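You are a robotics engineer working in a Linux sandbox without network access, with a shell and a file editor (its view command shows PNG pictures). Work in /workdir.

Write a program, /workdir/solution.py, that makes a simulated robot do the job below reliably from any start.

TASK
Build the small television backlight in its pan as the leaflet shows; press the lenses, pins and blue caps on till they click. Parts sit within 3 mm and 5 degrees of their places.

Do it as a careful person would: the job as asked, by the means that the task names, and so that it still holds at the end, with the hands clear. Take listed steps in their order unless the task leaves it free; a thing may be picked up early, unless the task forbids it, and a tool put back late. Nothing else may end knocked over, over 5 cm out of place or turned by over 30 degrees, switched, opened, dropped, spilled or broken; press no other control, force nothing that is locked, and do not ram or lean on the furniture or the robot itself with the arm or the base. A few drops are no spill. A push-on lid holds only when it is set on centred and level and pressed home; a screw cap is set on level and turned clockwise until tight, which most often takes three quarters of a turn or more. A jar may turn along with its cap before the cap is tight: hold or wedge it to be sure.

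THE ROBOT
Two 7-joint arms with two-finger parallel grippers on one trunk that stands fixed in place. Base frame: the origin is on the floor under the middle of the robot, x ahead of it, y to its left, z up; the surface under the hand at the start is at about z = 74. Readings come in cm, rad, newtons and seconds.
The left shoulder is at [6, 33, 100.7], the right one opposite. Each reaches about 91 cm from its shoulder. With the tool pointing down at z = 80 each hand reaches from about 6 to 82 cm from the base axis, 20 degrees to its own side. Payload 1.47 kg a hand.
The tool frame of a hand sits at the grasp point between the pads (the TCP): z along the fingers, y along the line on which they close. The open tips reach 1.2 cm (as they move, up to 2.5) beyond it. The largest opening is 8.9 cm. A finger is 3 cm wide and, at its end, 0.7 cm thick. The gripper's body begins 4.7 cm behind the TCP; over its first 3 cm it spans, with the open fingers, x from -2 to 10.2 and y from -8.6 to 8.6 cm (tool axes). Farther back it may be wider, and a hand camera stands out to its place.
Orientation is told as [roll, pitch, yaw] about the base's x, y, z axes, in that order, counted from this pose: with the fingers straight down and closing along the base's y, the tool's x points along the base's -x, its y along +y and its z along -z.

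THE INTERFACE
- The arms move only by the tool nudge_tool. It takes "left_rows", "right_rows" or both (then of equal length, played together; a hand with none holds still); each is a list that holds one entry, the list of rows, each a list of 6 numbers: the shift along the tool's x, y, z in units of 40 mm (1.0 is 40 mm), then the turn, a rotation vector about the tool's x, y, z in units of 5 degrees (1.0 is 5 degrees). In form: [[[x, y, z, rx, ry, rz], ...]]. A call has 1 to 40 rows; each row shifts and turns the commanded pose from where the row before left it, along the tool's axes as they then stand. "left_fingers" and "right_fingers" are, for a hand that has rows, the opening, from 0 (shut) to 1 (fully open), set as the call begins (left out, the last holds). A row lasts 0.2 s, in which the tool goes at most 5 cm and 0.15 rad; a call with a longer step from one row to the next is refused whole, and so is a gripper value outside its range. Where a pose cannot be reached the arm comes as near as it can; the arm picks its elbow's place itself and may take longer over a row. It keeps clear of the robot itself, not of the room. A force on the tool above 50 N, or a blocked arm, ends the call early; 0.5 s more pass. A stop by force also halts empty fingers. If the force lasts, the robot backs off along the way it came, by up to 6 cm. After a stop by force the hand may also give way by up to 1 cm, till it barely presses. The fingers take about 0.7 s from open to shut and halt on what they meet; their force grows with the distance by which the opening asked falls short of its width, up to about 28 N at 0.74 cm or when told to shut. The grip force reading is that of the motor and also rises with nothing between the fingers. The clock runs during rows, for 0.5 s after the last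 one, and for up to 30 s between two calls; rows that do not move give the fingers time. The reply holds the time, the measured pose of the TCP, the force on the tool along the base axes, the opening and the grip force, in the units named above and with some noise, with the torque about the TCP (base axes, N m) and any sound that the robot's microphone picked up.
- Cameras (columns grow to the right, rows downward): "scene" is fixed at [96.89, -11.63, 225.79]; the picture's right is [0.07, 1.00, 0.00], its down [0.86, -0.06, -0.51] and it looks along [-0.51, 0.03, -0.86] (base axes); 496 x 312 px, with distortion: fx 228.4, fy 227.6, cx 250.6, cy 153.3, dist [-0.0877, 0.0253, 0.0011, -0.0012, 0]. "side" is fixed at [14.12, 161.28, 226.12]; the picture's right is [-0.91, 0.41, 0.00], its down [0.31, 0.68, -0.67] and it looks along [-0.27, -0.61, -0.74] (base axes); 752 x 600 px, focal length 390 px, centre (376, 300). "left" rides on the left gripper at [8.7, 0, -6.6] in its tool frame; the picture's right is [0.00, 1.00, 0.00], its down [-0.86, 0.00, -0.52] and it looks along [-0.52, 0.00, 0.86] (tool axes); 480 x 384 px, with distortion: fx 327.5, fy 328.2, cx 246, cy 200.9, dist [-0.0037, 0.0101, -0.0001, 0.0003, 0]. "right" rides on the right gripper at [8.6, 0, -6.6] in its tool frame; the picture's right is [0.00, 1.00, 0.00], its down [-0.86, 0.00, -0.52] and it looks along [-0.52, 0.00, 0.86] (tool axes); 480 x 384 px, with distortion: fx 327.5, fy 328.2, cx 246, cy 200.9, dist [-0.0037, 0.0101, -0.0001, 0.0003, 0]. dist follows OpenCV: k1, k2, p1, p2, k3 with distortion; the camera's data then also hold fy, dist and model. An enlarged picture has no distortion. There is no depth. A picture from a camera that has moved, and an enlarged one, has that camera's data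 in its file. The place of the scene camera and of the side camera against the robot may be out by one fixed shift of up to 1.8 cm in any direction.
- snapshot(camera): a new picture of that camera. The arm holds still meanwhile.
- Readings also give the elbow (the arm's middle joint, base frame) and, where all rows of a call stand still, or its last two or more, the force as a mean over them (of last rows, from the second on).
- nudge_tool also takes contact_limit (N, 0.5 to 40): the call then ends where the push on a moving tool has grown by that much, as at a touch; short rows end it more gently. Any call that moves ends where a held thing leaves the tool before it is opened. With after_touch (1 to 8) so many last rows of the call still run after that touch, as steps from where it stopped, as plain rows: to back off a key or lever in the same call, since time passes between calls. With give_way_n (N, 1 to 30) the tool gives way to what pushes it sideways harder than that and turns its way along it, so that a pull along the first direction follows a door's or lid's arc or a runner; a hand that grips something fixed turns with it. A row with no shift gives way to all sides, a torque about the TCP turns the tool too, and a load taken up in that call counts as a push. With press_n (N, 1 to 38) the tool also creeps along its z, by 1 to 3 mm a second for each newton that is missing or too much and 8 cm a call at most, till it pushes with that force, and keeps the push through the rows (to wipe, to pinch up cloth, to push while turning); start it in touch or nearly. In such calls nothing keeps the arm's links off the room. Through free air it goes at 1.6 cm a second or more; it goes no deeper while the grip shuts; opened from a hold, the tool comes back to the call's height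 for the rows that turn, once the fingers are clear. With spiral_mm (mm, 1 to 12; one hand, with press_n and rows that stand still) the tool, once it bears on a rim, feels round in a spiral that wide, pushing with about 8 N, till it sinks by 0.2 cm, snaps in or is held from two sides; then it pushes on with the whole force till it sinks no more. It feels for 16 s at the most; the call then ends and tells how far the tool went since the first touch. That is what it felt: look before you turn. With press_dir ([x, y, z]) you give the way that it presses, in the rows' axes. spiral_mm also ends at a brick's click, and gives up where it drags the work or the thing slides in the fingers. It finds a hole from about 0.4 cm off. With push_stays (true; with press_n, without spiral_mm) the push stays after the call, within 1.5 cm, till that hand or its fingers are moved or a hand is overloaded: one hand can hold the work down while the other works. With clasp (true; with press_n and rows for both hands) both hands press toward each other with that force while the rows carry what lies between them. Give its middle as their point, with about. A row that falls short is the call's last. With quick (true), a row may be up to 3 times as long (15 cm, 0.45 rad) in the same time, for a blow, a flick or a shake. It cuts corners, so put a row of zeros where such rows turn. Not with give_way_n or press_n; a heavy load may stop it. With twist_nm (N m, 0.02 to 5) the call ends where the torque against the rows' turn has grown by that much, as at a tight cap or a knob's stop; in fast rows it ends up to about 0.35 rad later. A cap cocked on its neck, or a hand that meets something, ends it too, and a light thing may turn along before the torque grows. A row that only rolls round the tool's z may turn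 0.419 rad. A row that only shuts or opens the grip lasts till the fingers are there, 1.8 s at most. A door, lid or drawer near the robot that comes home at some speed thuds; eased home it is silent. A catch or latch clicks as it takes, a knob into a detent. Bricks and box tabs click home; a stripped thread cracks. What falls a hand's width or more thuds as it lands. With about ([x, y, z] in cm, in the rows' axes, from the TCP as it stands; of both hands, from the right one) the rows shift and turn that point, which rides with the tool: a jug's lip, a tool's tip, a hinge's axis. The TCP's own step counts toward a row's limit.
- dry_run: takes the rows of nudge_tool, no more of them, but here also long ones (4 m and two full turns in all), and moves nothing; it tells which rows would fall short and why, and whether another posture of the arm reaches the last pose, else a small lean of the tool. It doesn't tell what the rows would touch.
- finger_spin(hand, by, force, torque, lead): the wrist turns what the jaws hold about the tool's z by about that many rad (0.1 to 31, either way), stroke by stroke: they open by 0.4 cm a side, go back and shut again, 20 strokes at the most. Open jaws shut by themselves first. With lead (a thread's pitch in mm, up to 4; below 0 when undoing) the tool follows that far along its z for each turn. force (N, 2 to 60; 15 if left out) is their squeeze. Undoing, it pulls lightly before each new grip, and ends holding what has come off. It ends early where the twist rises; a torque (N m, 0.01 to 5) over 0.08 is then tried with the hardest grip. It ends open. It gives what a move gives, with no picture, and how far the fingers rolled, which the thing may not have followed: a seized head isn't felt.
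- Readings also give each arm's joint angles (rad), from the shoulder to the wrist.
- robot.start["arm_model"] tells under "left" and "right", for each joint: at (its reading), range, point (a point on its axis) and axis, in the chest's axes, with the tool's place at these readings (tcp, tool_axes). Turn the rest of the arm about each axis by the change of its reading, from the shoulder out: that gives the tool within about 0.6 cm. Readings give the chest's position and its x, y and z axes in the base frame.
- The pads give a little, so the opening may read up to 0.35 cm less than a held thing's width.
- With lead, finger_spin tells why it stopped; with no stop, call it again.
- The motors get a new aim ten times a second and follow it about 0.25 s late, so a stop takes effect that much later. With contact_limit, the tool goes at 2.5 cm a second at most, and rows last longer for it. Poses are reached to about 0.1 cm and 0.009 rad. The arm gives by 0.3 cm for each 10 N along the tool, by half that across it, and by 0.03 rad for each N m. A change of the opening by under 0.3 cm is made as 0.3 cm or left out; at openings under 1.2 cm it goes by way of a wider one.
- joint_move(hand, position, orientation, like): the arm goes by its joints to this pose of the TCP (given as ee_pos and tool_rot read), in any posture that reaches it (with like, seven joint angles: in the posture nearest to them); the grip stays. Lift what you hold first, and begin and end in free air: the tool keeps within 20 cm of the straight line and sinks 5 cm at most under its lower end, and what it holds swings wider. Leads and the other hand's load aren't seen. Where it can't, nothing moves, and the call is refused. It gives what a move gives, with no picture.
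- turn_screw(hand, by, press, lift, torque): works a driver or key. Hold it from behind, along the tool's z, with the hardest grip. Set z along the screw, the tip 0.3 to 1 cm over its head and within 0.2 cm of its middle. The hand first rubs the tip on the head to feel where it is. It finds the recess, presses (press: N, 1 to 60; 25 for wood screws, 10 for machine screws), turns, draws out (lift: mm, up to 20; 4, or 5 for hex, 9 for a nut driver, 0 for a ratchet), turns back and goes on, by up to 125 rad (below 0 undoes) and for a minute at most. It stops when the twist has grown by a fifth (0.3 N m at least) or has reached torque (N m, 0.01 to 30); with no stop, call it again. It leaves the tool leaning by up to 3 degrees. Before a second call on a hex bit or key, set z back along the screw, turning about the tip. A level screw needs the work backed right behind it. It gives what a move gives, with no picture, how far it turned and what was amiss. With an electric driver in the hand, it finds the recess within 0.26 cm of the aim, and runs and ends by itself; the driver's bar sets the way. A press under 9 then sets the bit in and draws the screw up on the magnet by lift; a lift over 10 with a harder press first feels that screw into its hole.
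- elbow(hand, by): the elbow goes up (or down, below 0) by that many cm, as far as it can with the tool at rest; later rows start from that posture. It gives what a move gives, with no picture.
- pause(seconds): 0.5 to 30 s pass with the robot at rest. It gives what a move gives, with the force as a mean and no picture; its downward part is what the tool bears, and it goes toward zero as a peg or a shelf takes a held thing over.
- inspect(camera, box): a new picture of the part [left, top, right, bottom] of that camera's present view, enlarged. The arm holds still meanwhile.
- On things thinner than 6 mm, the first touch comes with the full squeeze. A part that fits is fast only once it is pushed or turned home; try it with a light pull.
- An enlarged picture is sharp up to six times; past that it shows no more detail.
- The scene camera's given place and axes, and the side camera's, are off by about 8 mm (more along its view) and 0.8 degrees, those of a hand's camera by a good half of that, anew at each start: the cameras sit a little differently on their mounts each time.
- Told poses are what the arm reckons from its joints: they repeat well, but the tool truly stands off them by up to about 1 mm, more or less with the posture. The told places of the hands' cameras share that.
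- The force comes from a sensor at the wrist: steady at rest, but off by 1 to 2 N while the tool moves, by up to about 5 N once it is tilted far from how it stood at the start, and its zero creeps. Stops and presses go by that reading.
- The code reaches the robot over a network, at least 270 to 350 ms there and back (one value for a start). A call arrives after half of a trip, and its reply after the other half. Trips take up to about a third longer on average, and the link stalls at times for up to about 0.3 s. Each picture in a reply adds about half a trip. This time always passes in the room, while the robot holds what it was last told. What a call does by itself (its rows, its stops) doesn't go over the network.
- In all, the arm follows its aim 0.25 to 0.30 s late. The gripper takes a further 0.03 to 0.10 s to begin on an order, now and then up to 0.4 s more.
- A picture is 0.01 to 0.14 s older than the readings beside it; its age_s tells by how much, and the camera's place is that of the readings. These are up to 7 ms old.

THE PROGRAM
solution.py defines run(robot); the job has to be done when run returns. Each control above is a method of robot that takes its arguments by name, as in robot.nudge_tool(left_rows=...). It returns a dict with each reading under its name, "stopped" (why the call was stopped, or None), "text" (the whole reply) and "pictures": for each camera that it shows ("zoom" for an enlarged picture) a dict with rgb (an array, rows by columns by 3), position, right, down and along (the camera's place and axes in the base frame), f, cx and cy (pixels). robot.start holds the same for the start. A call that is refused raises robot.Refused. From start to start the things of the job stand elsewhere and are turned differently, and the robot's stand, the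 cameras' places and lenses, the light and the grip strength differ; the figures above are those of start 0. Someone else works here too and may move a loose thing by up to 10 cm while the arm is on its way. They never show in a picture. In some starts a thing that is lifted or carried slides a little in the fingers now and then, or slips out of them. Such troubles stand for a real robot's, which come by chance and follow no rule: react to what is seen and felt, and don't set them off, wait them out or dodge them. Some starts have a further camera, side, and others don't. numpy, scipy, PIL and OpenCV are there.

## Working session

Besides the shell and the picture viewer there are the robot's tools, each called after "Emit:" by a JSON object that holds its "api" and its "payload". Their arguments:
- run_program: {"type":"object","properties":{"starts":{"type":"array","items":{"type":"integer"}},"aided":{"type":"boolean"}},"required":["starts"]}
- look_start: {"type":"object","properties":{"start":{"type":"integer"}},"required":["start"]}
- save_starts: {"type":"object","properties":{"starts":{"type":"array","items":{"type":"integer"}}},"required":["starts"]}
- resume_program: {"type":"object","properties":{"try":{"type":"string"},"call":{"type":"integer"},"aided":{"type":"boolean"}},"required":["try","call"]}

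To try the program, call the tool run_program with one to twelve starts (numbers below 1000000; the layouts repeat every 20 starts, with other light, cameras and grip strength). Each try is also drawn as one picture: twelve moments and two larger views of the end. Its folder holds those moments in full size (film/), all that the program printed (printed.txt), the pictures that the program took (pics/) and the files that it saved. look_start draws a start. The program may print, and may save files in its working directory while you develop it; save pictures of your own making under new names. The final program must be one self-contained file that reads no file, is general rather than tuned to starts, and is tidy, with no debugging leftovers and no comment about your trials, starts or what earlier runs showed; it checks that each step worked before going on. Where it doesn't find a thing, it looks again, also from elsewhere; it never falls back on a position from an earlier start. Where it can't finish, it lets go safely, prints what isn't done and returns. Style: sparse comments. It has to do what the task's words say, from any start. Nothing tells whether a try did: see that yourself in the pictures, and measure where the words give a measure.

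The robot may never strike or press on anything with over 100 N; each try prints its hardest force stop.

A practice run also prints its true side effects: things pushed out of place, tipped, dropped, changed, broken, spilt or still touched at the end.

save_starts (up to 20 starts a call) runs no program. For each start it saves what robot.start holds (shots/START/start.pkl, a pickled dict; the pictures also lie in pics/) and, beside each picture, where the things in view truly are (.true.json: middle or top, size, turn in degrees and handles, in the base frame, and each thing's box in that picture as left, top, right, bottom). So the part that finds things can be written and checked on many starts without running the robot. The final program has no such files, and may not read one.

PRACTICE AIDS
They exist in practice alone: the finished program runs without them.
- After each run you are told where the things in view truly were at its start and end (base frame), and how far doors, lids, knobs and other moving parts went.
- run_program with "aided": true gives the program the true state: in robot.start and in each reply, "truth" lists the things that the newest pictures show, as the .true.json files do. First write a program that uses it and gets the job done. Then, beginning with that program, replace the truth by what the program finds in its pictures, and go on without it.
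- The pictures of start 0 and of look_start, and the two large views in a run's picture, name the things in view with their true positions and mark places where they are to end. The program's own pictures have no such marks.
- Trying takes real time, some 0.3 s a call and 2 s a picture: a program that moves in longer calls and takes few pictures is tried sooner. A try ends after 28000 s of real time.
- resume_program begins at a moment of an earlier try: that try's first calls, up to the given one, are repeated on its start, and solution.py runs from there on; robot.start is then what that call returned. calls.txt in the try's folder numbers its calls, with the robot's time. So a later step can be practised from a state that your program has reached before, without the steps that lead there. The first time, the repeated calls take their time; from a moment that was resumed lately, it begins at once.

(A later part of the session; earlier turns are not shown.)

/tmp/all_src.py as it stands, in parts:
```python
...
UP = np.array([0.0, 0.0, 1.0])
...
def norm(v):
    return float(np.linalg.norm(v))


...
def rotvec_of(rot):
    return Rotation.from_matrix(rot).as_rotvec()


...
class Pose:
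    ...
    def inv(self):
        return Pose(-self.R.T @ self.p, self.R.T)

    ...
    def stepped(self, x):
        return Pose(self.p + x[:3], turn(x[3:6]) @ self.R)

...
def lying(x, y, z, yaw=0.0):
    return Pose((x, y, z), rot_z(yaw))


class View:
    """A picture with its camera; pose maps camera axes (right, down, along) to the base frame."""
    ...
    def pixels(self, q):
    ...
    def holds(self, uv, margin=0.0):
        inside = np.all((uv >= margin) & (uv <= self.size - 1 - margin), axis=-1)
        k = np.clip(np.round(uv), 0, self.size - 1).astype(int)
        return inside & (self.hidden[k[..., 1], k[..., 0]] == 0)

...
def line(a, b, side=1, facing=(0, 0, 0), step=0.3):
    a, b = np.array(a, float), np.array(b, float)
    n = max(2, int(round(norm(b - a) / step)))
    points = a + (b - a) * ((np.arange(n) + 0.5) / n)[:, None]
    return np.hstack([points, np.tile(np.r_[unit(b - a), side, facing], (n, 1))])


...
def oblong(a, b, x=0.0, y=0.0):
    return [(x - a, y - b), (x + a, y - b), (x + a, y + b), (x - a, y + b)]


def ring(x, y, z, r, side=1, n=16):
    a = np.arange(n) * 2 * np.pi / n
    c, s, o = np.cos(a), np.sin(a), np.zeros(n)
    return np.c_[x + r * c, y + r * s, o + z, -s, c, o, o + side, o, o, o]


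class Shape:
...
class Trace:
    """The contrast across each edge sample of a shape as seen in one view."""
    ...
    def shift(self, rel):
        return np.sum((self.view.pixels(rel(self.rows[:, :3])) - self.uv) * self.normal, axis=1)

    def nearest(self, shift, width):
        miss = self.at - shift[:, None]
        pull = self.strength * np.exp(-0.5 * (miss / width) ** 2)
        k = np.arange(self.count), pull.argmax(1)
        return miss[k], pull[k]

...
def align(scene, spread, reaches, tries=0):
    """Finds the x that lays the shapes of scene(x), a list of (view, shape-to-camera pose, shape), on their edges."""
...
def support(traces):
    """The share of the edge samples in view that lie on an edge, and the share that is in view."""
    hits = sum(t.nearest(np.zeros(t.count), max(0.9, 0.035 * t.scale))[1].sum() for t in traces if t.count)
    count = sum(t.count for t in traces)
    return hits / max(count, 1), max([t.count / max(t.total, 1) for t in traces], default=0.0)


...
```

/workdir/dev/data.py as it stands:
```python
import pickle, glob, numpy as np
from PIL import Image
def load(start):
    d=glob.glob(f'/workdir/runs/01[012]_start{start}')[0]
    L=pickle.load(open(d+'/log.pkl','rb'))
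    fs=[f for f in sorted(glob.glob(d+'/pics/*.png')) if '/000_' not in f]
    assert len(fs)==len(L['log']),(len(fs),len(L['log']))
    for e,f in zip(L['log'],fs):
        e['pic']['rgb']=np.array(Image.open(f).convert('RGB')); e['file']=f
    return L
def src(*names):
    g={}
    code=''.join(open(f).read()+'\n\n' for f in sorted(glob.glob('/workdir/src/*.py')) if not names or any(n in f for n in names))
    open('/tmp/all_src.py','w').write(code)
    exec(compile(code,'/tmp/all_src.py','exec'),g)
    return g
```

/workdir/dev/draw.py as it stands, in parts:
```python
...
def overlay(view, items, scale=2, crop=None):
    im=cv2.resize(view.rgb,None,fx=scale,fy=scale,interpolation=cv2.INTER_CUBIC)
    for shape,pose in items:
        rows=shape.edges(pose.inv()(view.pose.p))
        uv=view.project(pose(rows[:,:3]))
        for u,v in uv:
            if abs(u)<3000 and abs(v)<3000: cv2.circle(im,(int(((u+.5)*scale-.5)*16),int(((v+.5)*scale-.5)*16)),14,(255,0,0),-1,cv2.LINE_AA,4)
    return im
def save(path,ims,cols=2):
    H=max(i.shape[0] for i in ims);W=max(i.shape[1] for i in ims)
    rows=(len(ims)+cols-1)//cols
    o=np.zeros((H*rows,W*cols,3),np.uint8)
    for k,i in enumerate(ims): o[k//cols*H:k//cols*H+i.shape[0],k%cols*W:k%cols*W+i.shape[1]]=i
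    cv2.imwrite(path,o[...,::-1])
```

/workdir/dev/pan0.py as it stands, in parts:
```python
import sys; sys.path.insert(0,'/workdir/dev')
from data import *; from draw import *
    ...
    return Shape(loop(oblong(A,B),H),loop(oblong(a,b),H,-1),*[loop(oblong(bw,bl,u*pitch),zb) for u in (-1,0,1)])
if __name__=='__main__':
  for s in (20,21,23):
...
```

View /workdir/out/m.png

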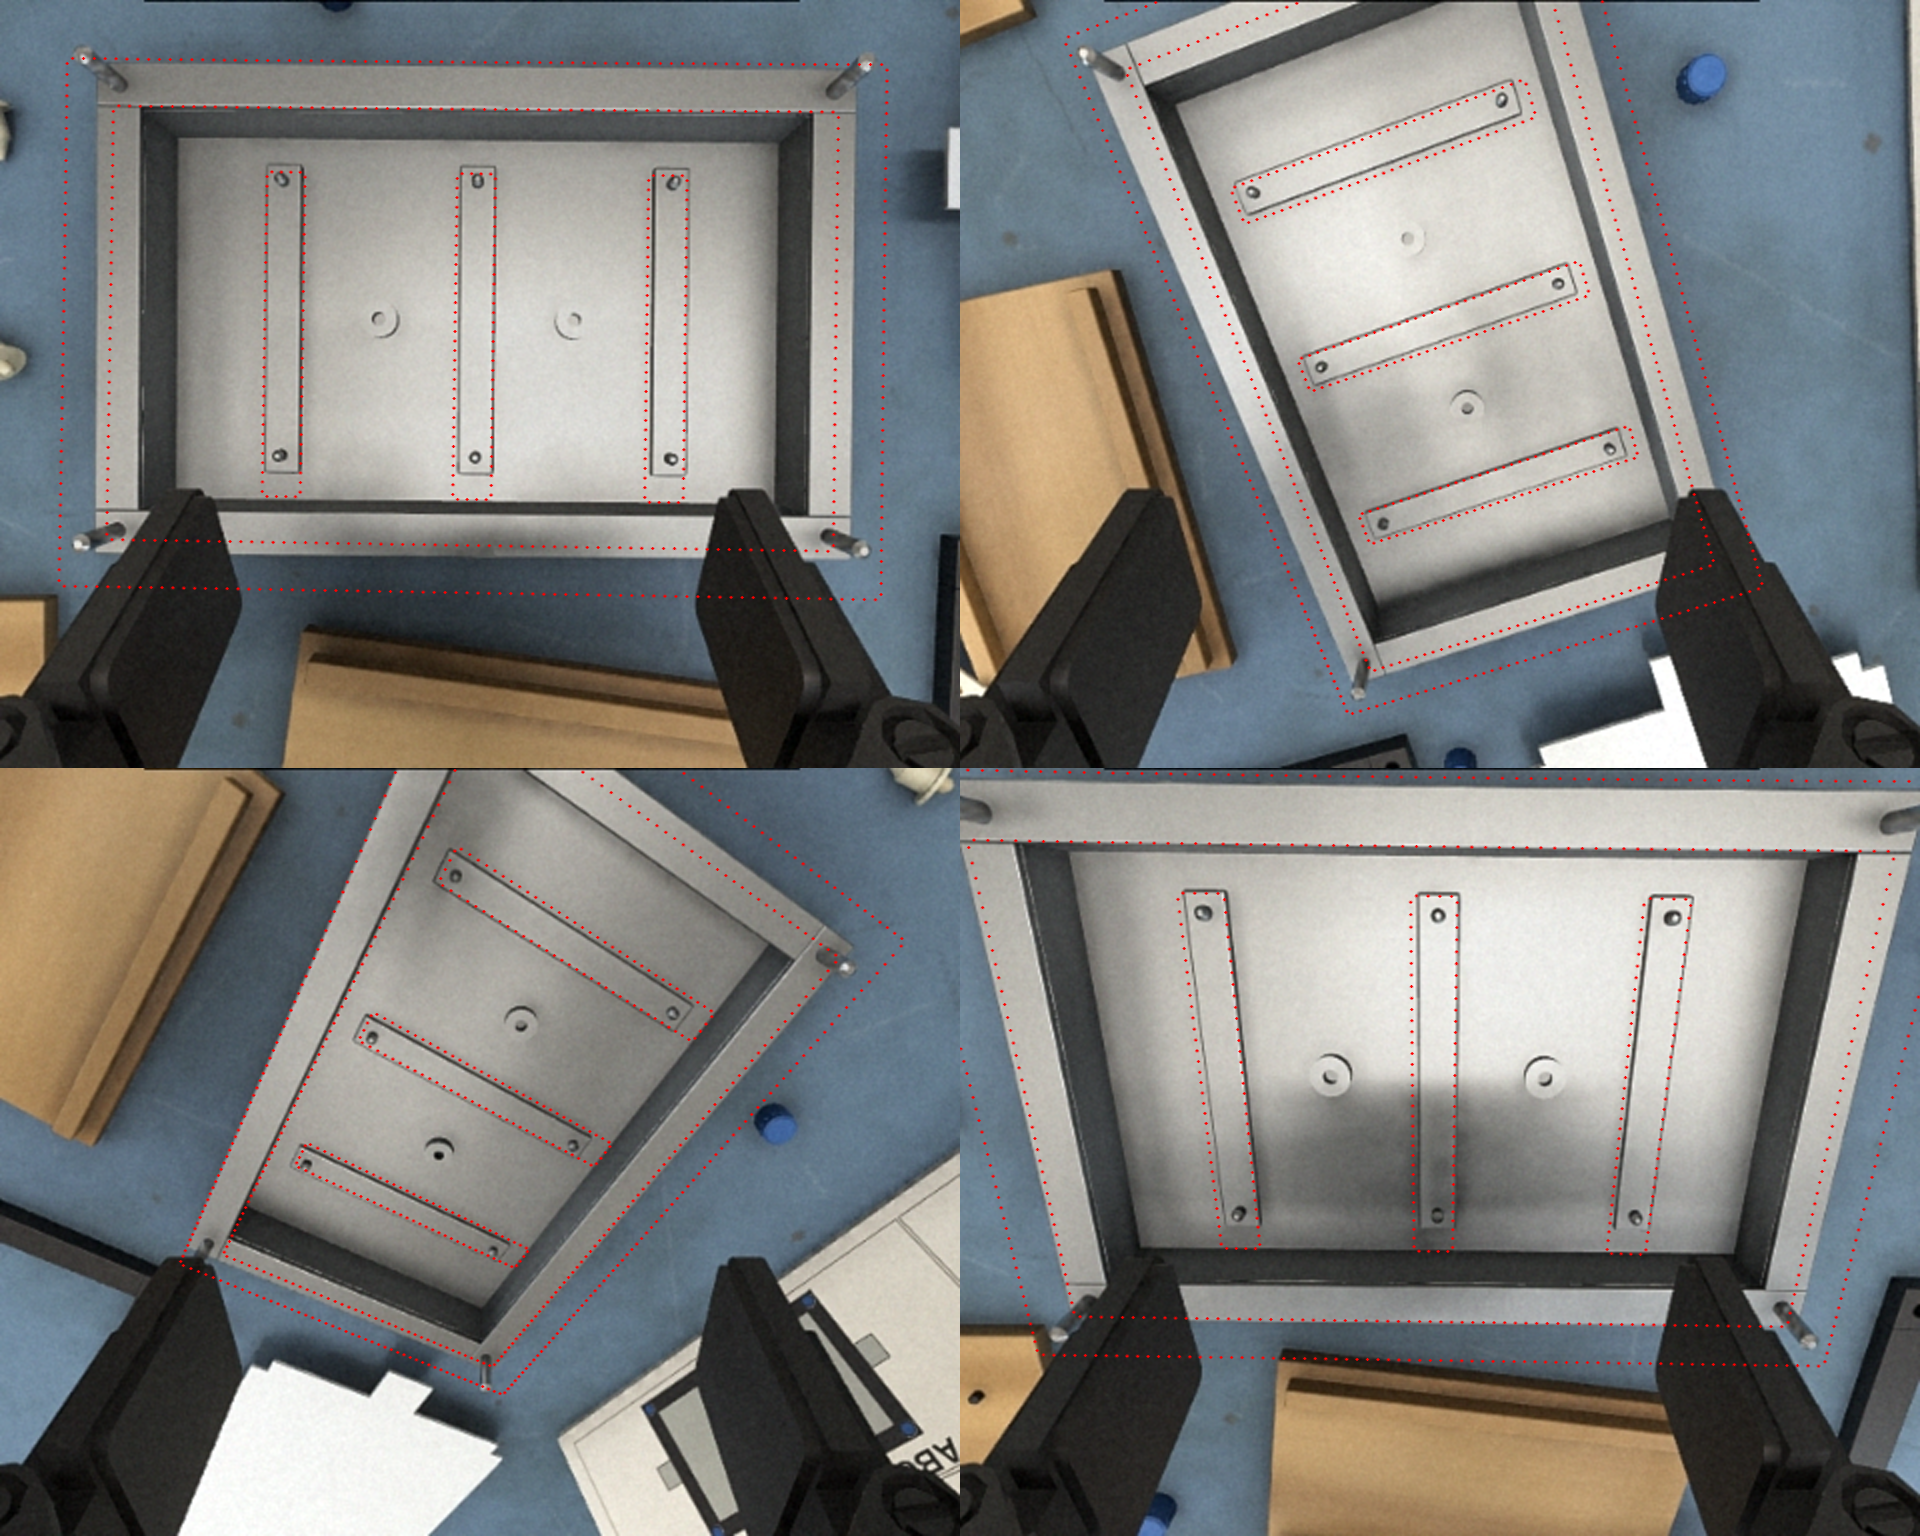

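```bash
cd /workdir && cat > dev/shapefit.py <<'EOF'
import sys; sys.path.insert(0,'/workdir/dev')
from data import *; from draw import *
globals().update(src())
np.set_printoptions(precision=3,suppress=True,linewidth=190)
def shapefit(groups, make, p0, sp, reaches=(0.3,0.15,0.08,0.08), verbose=True):
    """groups: list of dict(views, pose, pspread, fspread); make(p)->rows (same count for all p). Joint Gauss-Newton."""
    p=np.array(p0,float); sp=np.array(sp,float); n=len(p)
    for g in groups: g.setdefault('x',np.zeros(12))
    for reach in reaches:
        H=np.diag(1/np.maximum(sp,1e-6)**2); b=-H@(p-p0); back=[]
        rows=make(p); dP=[(make(p+1e-4*np.eye(n)[j])[:,:3]-rows[:,:3])/1e-4 for j in range(n)]
        for g in groups:
            sg=np.maximum(np.r_[g['ps'],g['fs']],1e-6)
            rel=lambda v,x:(v.told@g.get('fix',Pose()).stepped(x[6:])).inv()@g['pose'].stepped(x[:6])
            Js=[];rs=[];ws=[]
            for v in g['views']:
                sh=Shape(np.c_[rows]); R=rel(v,g['x'])
                idx=np.flatnonzero(np.sum((R.inv().p-rows[:,:3])*rows[:,7:],1)>=0)
                q=R(rows[idx,:3]); idx=idx[v.holds(v.pixels(q),2)&(q[:,2]>2)]
                t=Trace(v,R,sh,reach)
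                if not t.count: continue
                J=[t.shift(rel(v,g['x']+1e-5*np.eye(12)[j]))/1e-5 for j in range(12)]
                J+=[np.sum((v.pixels(R(rows[idx,:3]+1e-4*d[idx]))-t.uv)*t.normal,1)/1e-4 for d in dP]
                m,w=t.nearest(np.zeros(t.count),max(0.8,0.5*reach*t.scale))
                Js.append(np.array(J).T); rs.append(m); ws.append(w/max(.7,.02*t.scale)**2)
            J=np.vstack(Js); r=np.concatenate(rs); w=np.concatenate(ws)
            A=J.T@(J*w[:,None]); c=J.T@(w*r)
            A[:12,:12]+=np.diag(1/sg**2); c[:12]-=g['x']/sg**2
            Ai=np.linalg.inv(A[:12,:12])
            H+=A[12:,12:]-A[12:,:12]@Ai@A[:12,12:]; b+=c[12:]-A[12:,:12]@Ai@c[:12]
            back.append((Ai,c[:12],A[:12,12:])); g['rms']=np.sqrt(np.sum(w*r*r)/w.sum())
        d=np.linalg.solve(H,b); p+=d
        for g,(Ai,c,B) in zip(groups,back): g['x']=g['x']+Ai@(c-B@d)
        if verbose: print(reach,p,np.mean([g['rms'] for g in groups]).round(3))
    return p,np.sqrt(np.diag(np.linalg.inv(H)))
def nloop(c,z,side=1,n=(30,18)):
    return np.vstack([line((*c[k],z),(*c[(k+1)%4],z),side,step=norm(np.subtract(c[k],c[(k+1)%4]))/n[k%2]) for k in range(4)])
EOF
cat > dev/pan1.py <<'EOF'
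from shapefit import *
def make(p):
    A,B,H,a,b,zb,bw,bl,pitch,zf,us,zs,rs,rh=p
    fl=nloop(oblong(a,b),zf,1); fl[:,7:]=np.cross(UP,fl[:,3:6])*1.0; 
    return np.vstack([nloop(oblong(A,B),H),nloop(oblong(a,b),H,-1),fl,*[nloop(oblong(bw,bl,u*pitch),zb,1,(3,20)) for u in (-1,0,1)],*[ring(u*us,0,zs,r,s) for u in (-1,1) for r,s in ((rs,1),(rh,-1))]])
p0=[11.3,7.3,2.3,10,6,.5,.55,4.8,6,.2,3,.6,.6,.22]
G=[]
for s in range(20,40):
    L=load(s); t=[t for t in L['truth'] if 'pan' in t['name']][0]
    V=[View(e['pic']) for e in L['log'] if e['tag']=='pan']
    for v in V: v.hidden[240:,:130]=1; v.hidden[240:,340:]=1
    P0=lying(*t['centre'][:2],74,t['yaw']); sh=Shape(make(p0))
    def scene(x):
        P=P0.stepped(x[:6]); F=Pose().stepped(x[6:])
        return [(v,(v.told@F).inv()@P,sh) for v in V]
    x,tr,err=align(scene,[.1,.1,0,0,0,.01,.3,.3,.3,.008,.008,.008],(0.8,.4,.2),1500)
    print(s,x,np.round(support(tr),2))
    G.append(dict(views=V,pose=P0,ps=[.3,.3,.1,.003,.003,.02],fs=[.3]*3+[.008]*3,x=x,s=s))
p,e=shapefit(G,make,p0,[.02,.02]+[.3]*12,(.4,.3,.2,.15,.1,.08,.08))
print(e)
for g in G: print(g['s'],g['x'],g['rms'].round(2))
g=G[0]
for v in g['views']: v.pose=v.told@Pose().stepped(g['x'][6:])
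save('out/m.png',[overlay(v,[(Shape(make(p)),g['pose'].stepped(g['x'][:6]))]) for v in g['views'][2:4]])
pickle.dump({g['s']:g['x'] for g in G},open('dev/calib_right.pkl','wb'))
EOF
time python3 dev/pan1.py
```

```text
20 [ 0.029  0.024  0.     0.     0.     0.001  0.46   0.315 -1.393 -0.014 -0.001  0.007] [0.41 0.95]
21 [-0.099 -0.102  0.     0.     0.    -0.01   0.241  0.021  0.38   0.006  0.004 -0.005] [0.41 0.94]
22 [-0.029 -0.012  0.     0.     0.    -0.001  0.153 -0.177  0.376 -0.015  0.003  0.008] [0.38 0.93]
23 [ 0.122 -0.076  0.     0.     0.     0.013 -0.107 -0.169  0.117 -0.003 -0.004  0.005] [0.4  0.94]
24 [-0.042 -0.052  0.     0.     0.    -0.017  0.179 -0.147 -0.484 -0.009 -0.006  0.005] [0.41 0.96]
25 [ 0.062 -0.078  0.     0.     0.     0.009 -0.18  -0.408  0.308  0.001  0.002 -0.002] [0.38 0.95]
26 [-0.04   0.026  0.     0.     0.    -0.008 -0.11  -0.672  0.628  0.001 -0.009  0.004] [0.39 0.94]
27 [ 0.041 -0.071  0.     0.     0.     0.009 -0.287 -0.144  0.913  0.004 -0.    -0.003] [0.37 0.93]
28 [ 0.122 -0.114  0.     0.     0.     0.028 -0.278 -0.126  0.175 -0.02   0.011 -0.024] [0.23 0.94]
29 [-0.078 -0.027  0.     0.     0.     0.014  0.22   0.383  0.59   0.025  0.001  0.008] [0.22 0.94]
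30 [ 0.023 -0.053  0.     0.     0.    -0.    -0.337 -0.039  0.155 -0.009  0.    -0.003] [0.4  0.94]
31 [ 0.023 -0.073  0.     0.     0.    -0.003 -0.086  0.104  0.513 -0.006 -0.005  0.013] [0.37 0.93]
32 [ 0.018 -0.128  0.     0.     0.    -0.006  0.333 -0.45   0.365 -0.003  0.003 -0.002] [0.38 0.94]
33 [-0.031  0.027  0.     0.     0.     0.006 -0.255  0.005  0.39  -0.007 -0.001  0.004] [0.39 0.94]
34 [-0.013  0.129  0.     0.     0.    -0.004  0.131 -0.243  1.289 -0.008 -0.007  0.001] [0.37 0.92]
35 [-0.033 -0.05   0.     0.     0.     0.002  0.194 -0.095 -0.189 -0.003  0.003 -0.004] [0.41 0.95]
36 [-0.031 -0.007  0.     0.     0.    -0.01   0.07  -0.201  0.218 -0.002  0.001 -0.003] [0.39 0.94]
37 [-0.205  0.019  0.     0.     0.    -0.01   0.181 -0.053  0.758 -0.002  0.002  0.013] [0.36 0.94]
38 [ 0.001 -0.041  0.     0.     0.     0.013 -0.209  0.069  0.78  -0.    -0.003 -0.005] [0.38 0.93]
39 [-0.031 -0.039  0.     0.     0.    -0.003  0.251 -0.424 -0.288 -0.009  0.003  0.004] [0.39 0.95]
0.4 [11.232  7.252  2.654  9.976  5.99   0.581  0.5    4.937  6.296  0.324  3.135  0.717  0.512  0.226] 1.783
0.3 [11.256  7.266  2.735 10.001  6.009  0.593  0.506  4.991  6.378  0.367  3.194  0.866  0.569  0.211] 0.732
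0.2 [11.263  7.271  2.74  10.008  6.014  0.596  0.508  4.999  6.389  0.373  3.201  0.882  0.58   0.21 ] 0.401
0.15 [11.265  7.273  2.74  10.01   6.015  0.598  0.508  5.001  6.391  0.374  3.202  0.88   0.581  0.211] 0.352
0.1 [11.267  7.274  2.74  10.011  6.015  0.598  0.509  5.001  6.392  0.374  3.202  0.877  0.582  0.211] 0.32
0.08 [11.267  7.274  2.74  10.012  6.016  0.598  0.509  5.002  6.393  0.374  3.203  0.877  0.582  0.211] 0.316
0.08 [11.267  7.274  2.74  10.012  6.016  0.597  0.509  5.002  6.393  0.374  3.203  0.876  0.581  0.211] 0.314
[0.004 0.003 0.022 0.003 0.002 0.022 0.    0.002 0.002 0.022 0.002 0.022 0.001 0.001]
20 [ 0.004  0.024  0.017  0.002 -0.004 -0.002  0.494  0.611 -1.772 -0.006 -0.003  0.01 ] 0.31
21 [-0.122 -0.093 -0.13  -0.003  0.005 -0.001  0.18   0.083  0.135  0.005  0.007 -0.013] 0.32
22 [-0.055 -0.006  0.003  0.001  0.     0.004  0.228  0.058 -0.006 -0.01   0.     0.002] 0.28
23 [ 0.089 -0.067  0.002 -0.002 -0.001  0.012 -0.141  0.101 -0.244  0.003 -0.003  0.007] 0.25
24 [-0.062 -0.061  0.04   0.002 -0.    -0.013  0.188  0.126 -0.9   -0.003 -0.006  0.002] 0.25
25 [ 0.031 -0.056  0.052 -0.001 -0.002  0.007 -0.237 -0.158 -0.105  0.006  0.004  0.002] 0.24
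26 [-0.066  0.036 -0.008  0.001 -0.001 -0.003 -0.099 -0.43   0.261  0.006 -0.009 -0.   ] 0.25
27 [ 0.01  -0.055  0.068 -0.001 -0.001  0.014 -0.29   0.126  0.478  0.009  0.    -0.008] 0.26
28 [ 0.107 -0.126 -0.069 -0.004  0.001  0.014 -0.377  0.315 -0.158 -0.001  0.016 -0.009] 0.56
29 [-0.171  0.007 -0.075  0.005  0.011  0.033  0.258  0.886  0.269  0.038  0.    -0.014] 0.68
30 [ 0.    -0.048 -0.013 -0.001 -0.     0.004 -0.376  0.211 -0.206 -0.003  0.003 -0.006] 0.23
31 [-0.016 -0.071  0.095  0.002 -0.002 -0.006 -0.101  0.424  0.057  0.001 -0.005  0.017] 0.28
32 [-0.009 -0.119  0.078 -0.001 -0.003 -0.002  0.358 -0.144 -0.074  0.004  0.003 -0.006] 0.27
33 [-0.067  0.046 -0.004 -0.001 -0.001  0.007 -0.308  0.227  0.033 -0.003  0.001  0.004] 0.25
34 [-0.043  0.122  0.048  0.003 -0.004 -0.005  0.201  0.037  0.862 -0.002 -0.01   0.001] 0.3
35 [-0.059 -0.039 -0.04  -0.002 -0.003  0.005  0.144  0.124 -0.514  0.002  0.005 -0.007] 0.26
36 [-0.06  -0.003  0.022  0.001 -0.004 -0.011  0.029  0.083 -0.169  0.005  0.003 -0.001] 0.28
37 [-0.227  0.028  0.011  0.001 -0.001 -0.012  0.253  0.211  0.38   0.004 -0.001  0.014] 0.46
38 [-0.027 -0.026 -0.022 -0.005 -0.     0.026 -0.336  0.252  0.448  0.003  0.004 -0.016] 0.32
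39 [-0.062 -0.031  0.036 -0.001  0.001 -0.008  0.25  -0.135 -0.697 -0.002  0.002  0.008] 0.23
real	0m9.820s
user	0m16.174s
sys	0m1.265s
```

View /workdir/out/m.png

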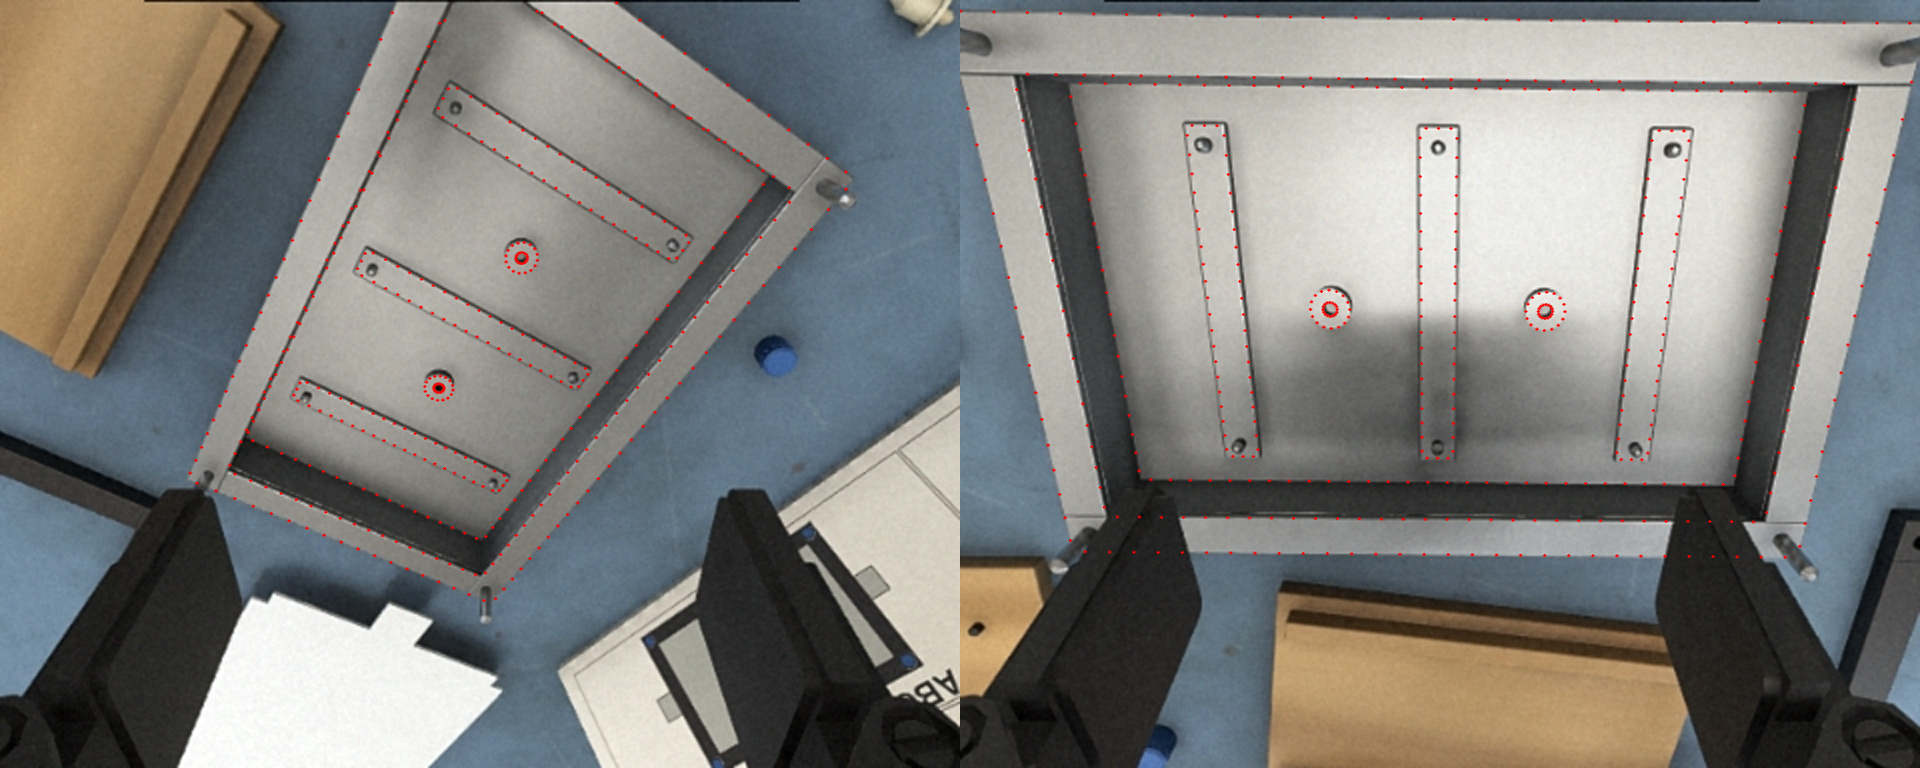

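```bash
cd /workdir && cat > dev/fing0.py <<'EOF'
from shapefit import *
C=pickle.load(open('dev/calib_right.pkl','rb'))
def toolpose(e): return Pose(e['pos'],Rotation.from_euler('xyz',e['rot']).as_matrix()@np.diag([-1.,1,-1]))
def tview(e):
    v=View(e['pic']); v.told=toolpose(e).inv()@v.told; v.pose=v.told; return v
def mirrored(rows):
    m=rows.copy(); m[:,[1,4]]*=-1; m[:,6]*=-1; return np.vstack([rows,m])
def make(p,w=8.87,tip=1.27):
    y1,d2,d3,x4,d5,y6,x1,y3=p; h=w/2
    L=lambda a,b,n:line(a,b,1,step=norm(np.subtract(a,b))/n)
    return mirrored(np.vstack([L((x1,h+y1,tip-2.0),(x1,h+y1,tip-.5),8),L((1.4,h+.62,tip-d2),(1.4,h+.25,tip-d2),4),L((.9,h+y3,tip-d3),(-.9,h+y3,tip-d3),8),L((-x4,h+y3,tip-.7),(-x4,h+y3,tip-3.2),8)]))
p0=[.7,.1,.12,1.4,1.2,1.2,1.5,0]
if __name__=='__main__':
  ims=[]
  for s in (23,25):
    L=load(s); E=[e for e in L['log'] if e['tag']=='finger' and e['h']=='right']
    print([e['w'] for e in L['log']])
    for e,tip in zip(E[:2],(1.27,2.39)):
        v=tview(e); v.pose=v.told@Pose().stepped(C[s][6:])
        im=overlay(v,[(Shape(make(p0,e['w'],tip)),Pose())],3)
        ims.append(im[650:,:720] if tip<2 else im[300:802,:720])
  save('out/m.png',ims)
EOF
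time python3 dev/fing0.py
```

```text
[8.87, 8.87, 8.87, 8.87, 8.87, 8.87, 8.87, 8.87, 8.87, 8.87, 8.87, 8.87, 8.87, 8.87, 8.87, 8.87, 8.87, 4.45, 0.0, 8.87, 4.45, 0.0]
[8.89, 8.89, 8.89, 8.89, 8.89, 8.89, 8.89, 8.89, 8.89, 8.89, 8.89, 8.89, 8.89, 8.89, 8.89, 8.89, 8.89, 4.49, 0.0, 8.89, 4.45, 0.0]
real	0m0.693s
user	0m0.796s
sys	0m0.081s
```

View /workdir/out/m.png

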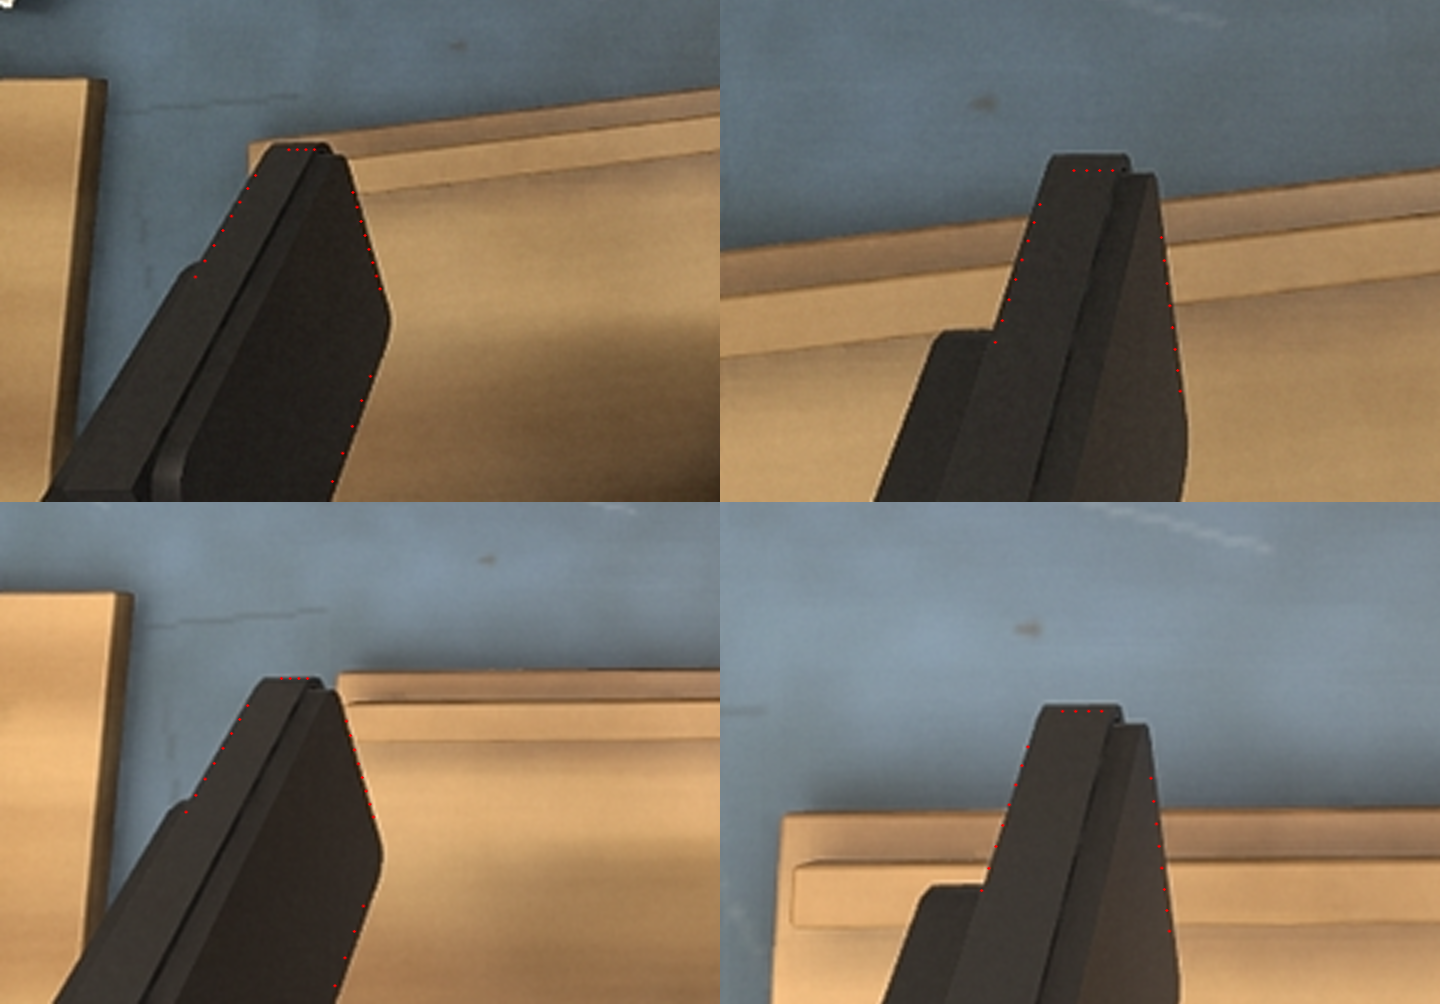

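```bash
cd /workdir && cat > dev/fing1.py <<'EOF'
from fing0 import *
def make(p,w=8.88,tip=1.27):
    y1,d2,d3,x4,y3,y4,s3=p; h=w/2
    L=lambda a,b,n:line(a,b,-1,step=norm(np.subtract(a,b))/n)
    return mirrored(np.vstack([L((1.5,h+y1,tip-1.7),(1.5,h+y1,tip-.4),8),L((1.4,h+.62,tip-d2),(1.4,h+.28,tip-d2),5),L((.9,h+y3+s3,tip-d3),(-.9,h+y3-s3,tip-d3),10),L((-x4,h+y4,tip-.7),(-x4,h+y4,tip-2.8),10)]))
p0=[.7,.08,.12,1.4,0,0,0]
good=[s for s in range(20,40) if s not in (28,29,37)]
G=[]
for s in good:
    L=load(s); V=[tview(e) for e in L['log'] if e['h']=='right' and e['w']>8 and e['tag']!='finger']
    G.append(dict(views=V,pose=Pose(),ps=[0]*6,fs=[.004]*3+[.0002]*3,fix=Pose().stepped(C[s][6:]),s=s))
p,e=shapefit(G,make,p0,[.2,.2,.05,.05,.05,.05,.001],(.2,.15,.1,.08))
print(e)
sh=Shape(make(p))
D=[]
for g in G:
    V=g['views']; mount=V[0].told
    def scene(x): return [(v,(v.told@Pose().stepped(x)).inv(),sh) for v in V]
    x,tr,err=align(scene,[.3,.3,.6,.008,.008,.008],(1.5,.4,.15,.1),1500)
    A=mount@Pose().stepped(x); B=mount@g['fix']; d=A@B.inv()
    D.append(np.r_[d(vec(0,0,2.5))-vec(0,0,2.5),np.degrees(rotvec_of(d.R))])
    print(g['s'],x,D[-1],np.round(support(tr),2),A.p)
print(np.mean(D,0),np.std(D,0))
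EOF
time python3 dev/fing1.py
```

```text
0.2 [ 0.755  0.094 -0.118  1.533  0.171  0.038  0.   ] 1.74
0.15 [ 0.761  0.097 -0.153  1.513  0.195  0.026  0.   ] 0.981
0.1 [ 0.761  0.098 -0.138  1.469  0.188  0.006  0.   ] 0.842
0.08 [ 0.761  0.099 -0.117  1.427  0.176 -0.013  0.   ] 0.759
[0.001 0.002 0.013 0.02  0.008 0.009 0.001]
20 [ 0.429  0.552 -1.761 -0.01   0.006 -0.001] [ 0.001  0.078  0.008 -0.119 -0.215 -0.796] [0.72 1.  ] [ 8.785  0.377 -7.869]
21 [ 0.179  0.11   0.076  0.005  0.008 -0.007] [ 0.016 -0.004 -0.056 -0.244  0.049  0.284] [0.72 0.91] [ 8.483  0.149 -6.626]
22 [ 0.214  0.118 -0.059 -0.001  0.     0.007] [ 0.063 -0.025  0.005 -0.152  0.541  0.233] [0.7  0.92] [ 8.546  0.186 -6.727]
23 [-0.077  0.177 -0.273  0.003 -0.009  0.01 ] [-0.052 -0.021 -0.065  0.177 -0.008  0.365] [0.69 0.94] [ 8.647 -0.117 -6.909]
24 [ 0.165  0.074 -0.91  -0.    -0.005 -0.004] [ 0.081  0.001  0.046  0.155  0.179 -0.327] [0.67 1.  ] [ 9.01   0.155 -7.481]
25 [-0.222 -0.157 -0.068  0.003 -0.002  0.005] [-0.046 -0.061  0.007  0.182 -0.161  0.298] [0.68 0.88] [ 8.864 -0.139 -6.604]
26 [-0.064 -0.423  0.239  0.008 -0.01  -0.   ] [ 0.027  0.022 -0.001  0.045  0.139  0.036] [0.73 0.8 ] [ 8.895 -0.154 -6.181]
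27 [-0.212  0.14   0.526  0.007 -0.009 -0.001] [-0.055 -0.048  0.019  0.25  -0.11   0.604] [0.74 0.86] [ 8.28  -0.174 -6.23 ]
30 [-0.275  0.241 -0.272 -0.003 -0.004 -0.005] [ 0.013  0.015 -0.064  0.304  0.035  0.243] [0.78 0.97] [ 8.578 -0.352 -6.996]
31 [-0.157  0.396  0.09  -0.003 -0.003  0.006] [-0.026 -0.006  0.013  0.218 -0.21  -0.592] [0.65 0.97] [ 8.232 -0.199 -6.724]
32 [ 0.316 -0.167 -0.05   0.005  0.005 -0.006] [ 0.018 -0.019  0.043 -0.109  0.065 -0.035] [0.65 0.88] [ 8.783  0.324 -6.588]
33 [-0.223  0.24   0.035 -0.005 -0.005  0.005] [-0.029  0.013 -0.018  0.235 -0.098  0.235] [0.74 0.94] [ 8.401 -0.272 -6.72 ]
34 [ 0.288  0.01   0.866 -0.001 -0.012 -0.002] [ 0.033  0.072  0.029  0.179  0.082 -0.084] [0.66 0.83] [ 8.168  0.235 -5.891]
35 [ 0.179  0.063 -0.536 -0.002  0.004 -0.002] [ 0.029  0.001 -0.02  -0.047 -0.215  0.275] [0.66 0.97] [ 8.818  0.204 -7.146]
36 [ 0.082  0.017 -0.153  0.002 -0.    -0.008] [ 0.024  0.029  0.025  0.367 -0.146 -0.234] [0.75 0.91] [ 8.664  0.087 -6.765]
38 [-0.202  0.287  0.494  0.001 -0.006 -0.001] [-0.074 -0.011  0.008  0.017 -0.095  0.995] [0.71 0.89] [ 8.16  -0.292 -6.335]
39 [ 0.221 -0.126 -0.685 -0.001  0.002  0.009] [ 0.001 -0.039  0.019  0.001  0.089  0.066] [0.66 0.94] [ 9.067  0.228 -7.155]
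[ 0.001 -0.    -0.     0.086 -0.005  0.092] [0.042 0.036 0.033 0.172 0.185 0.414]
real	0m6.577s
user	0m5.946s
sys	0m0.809s
```

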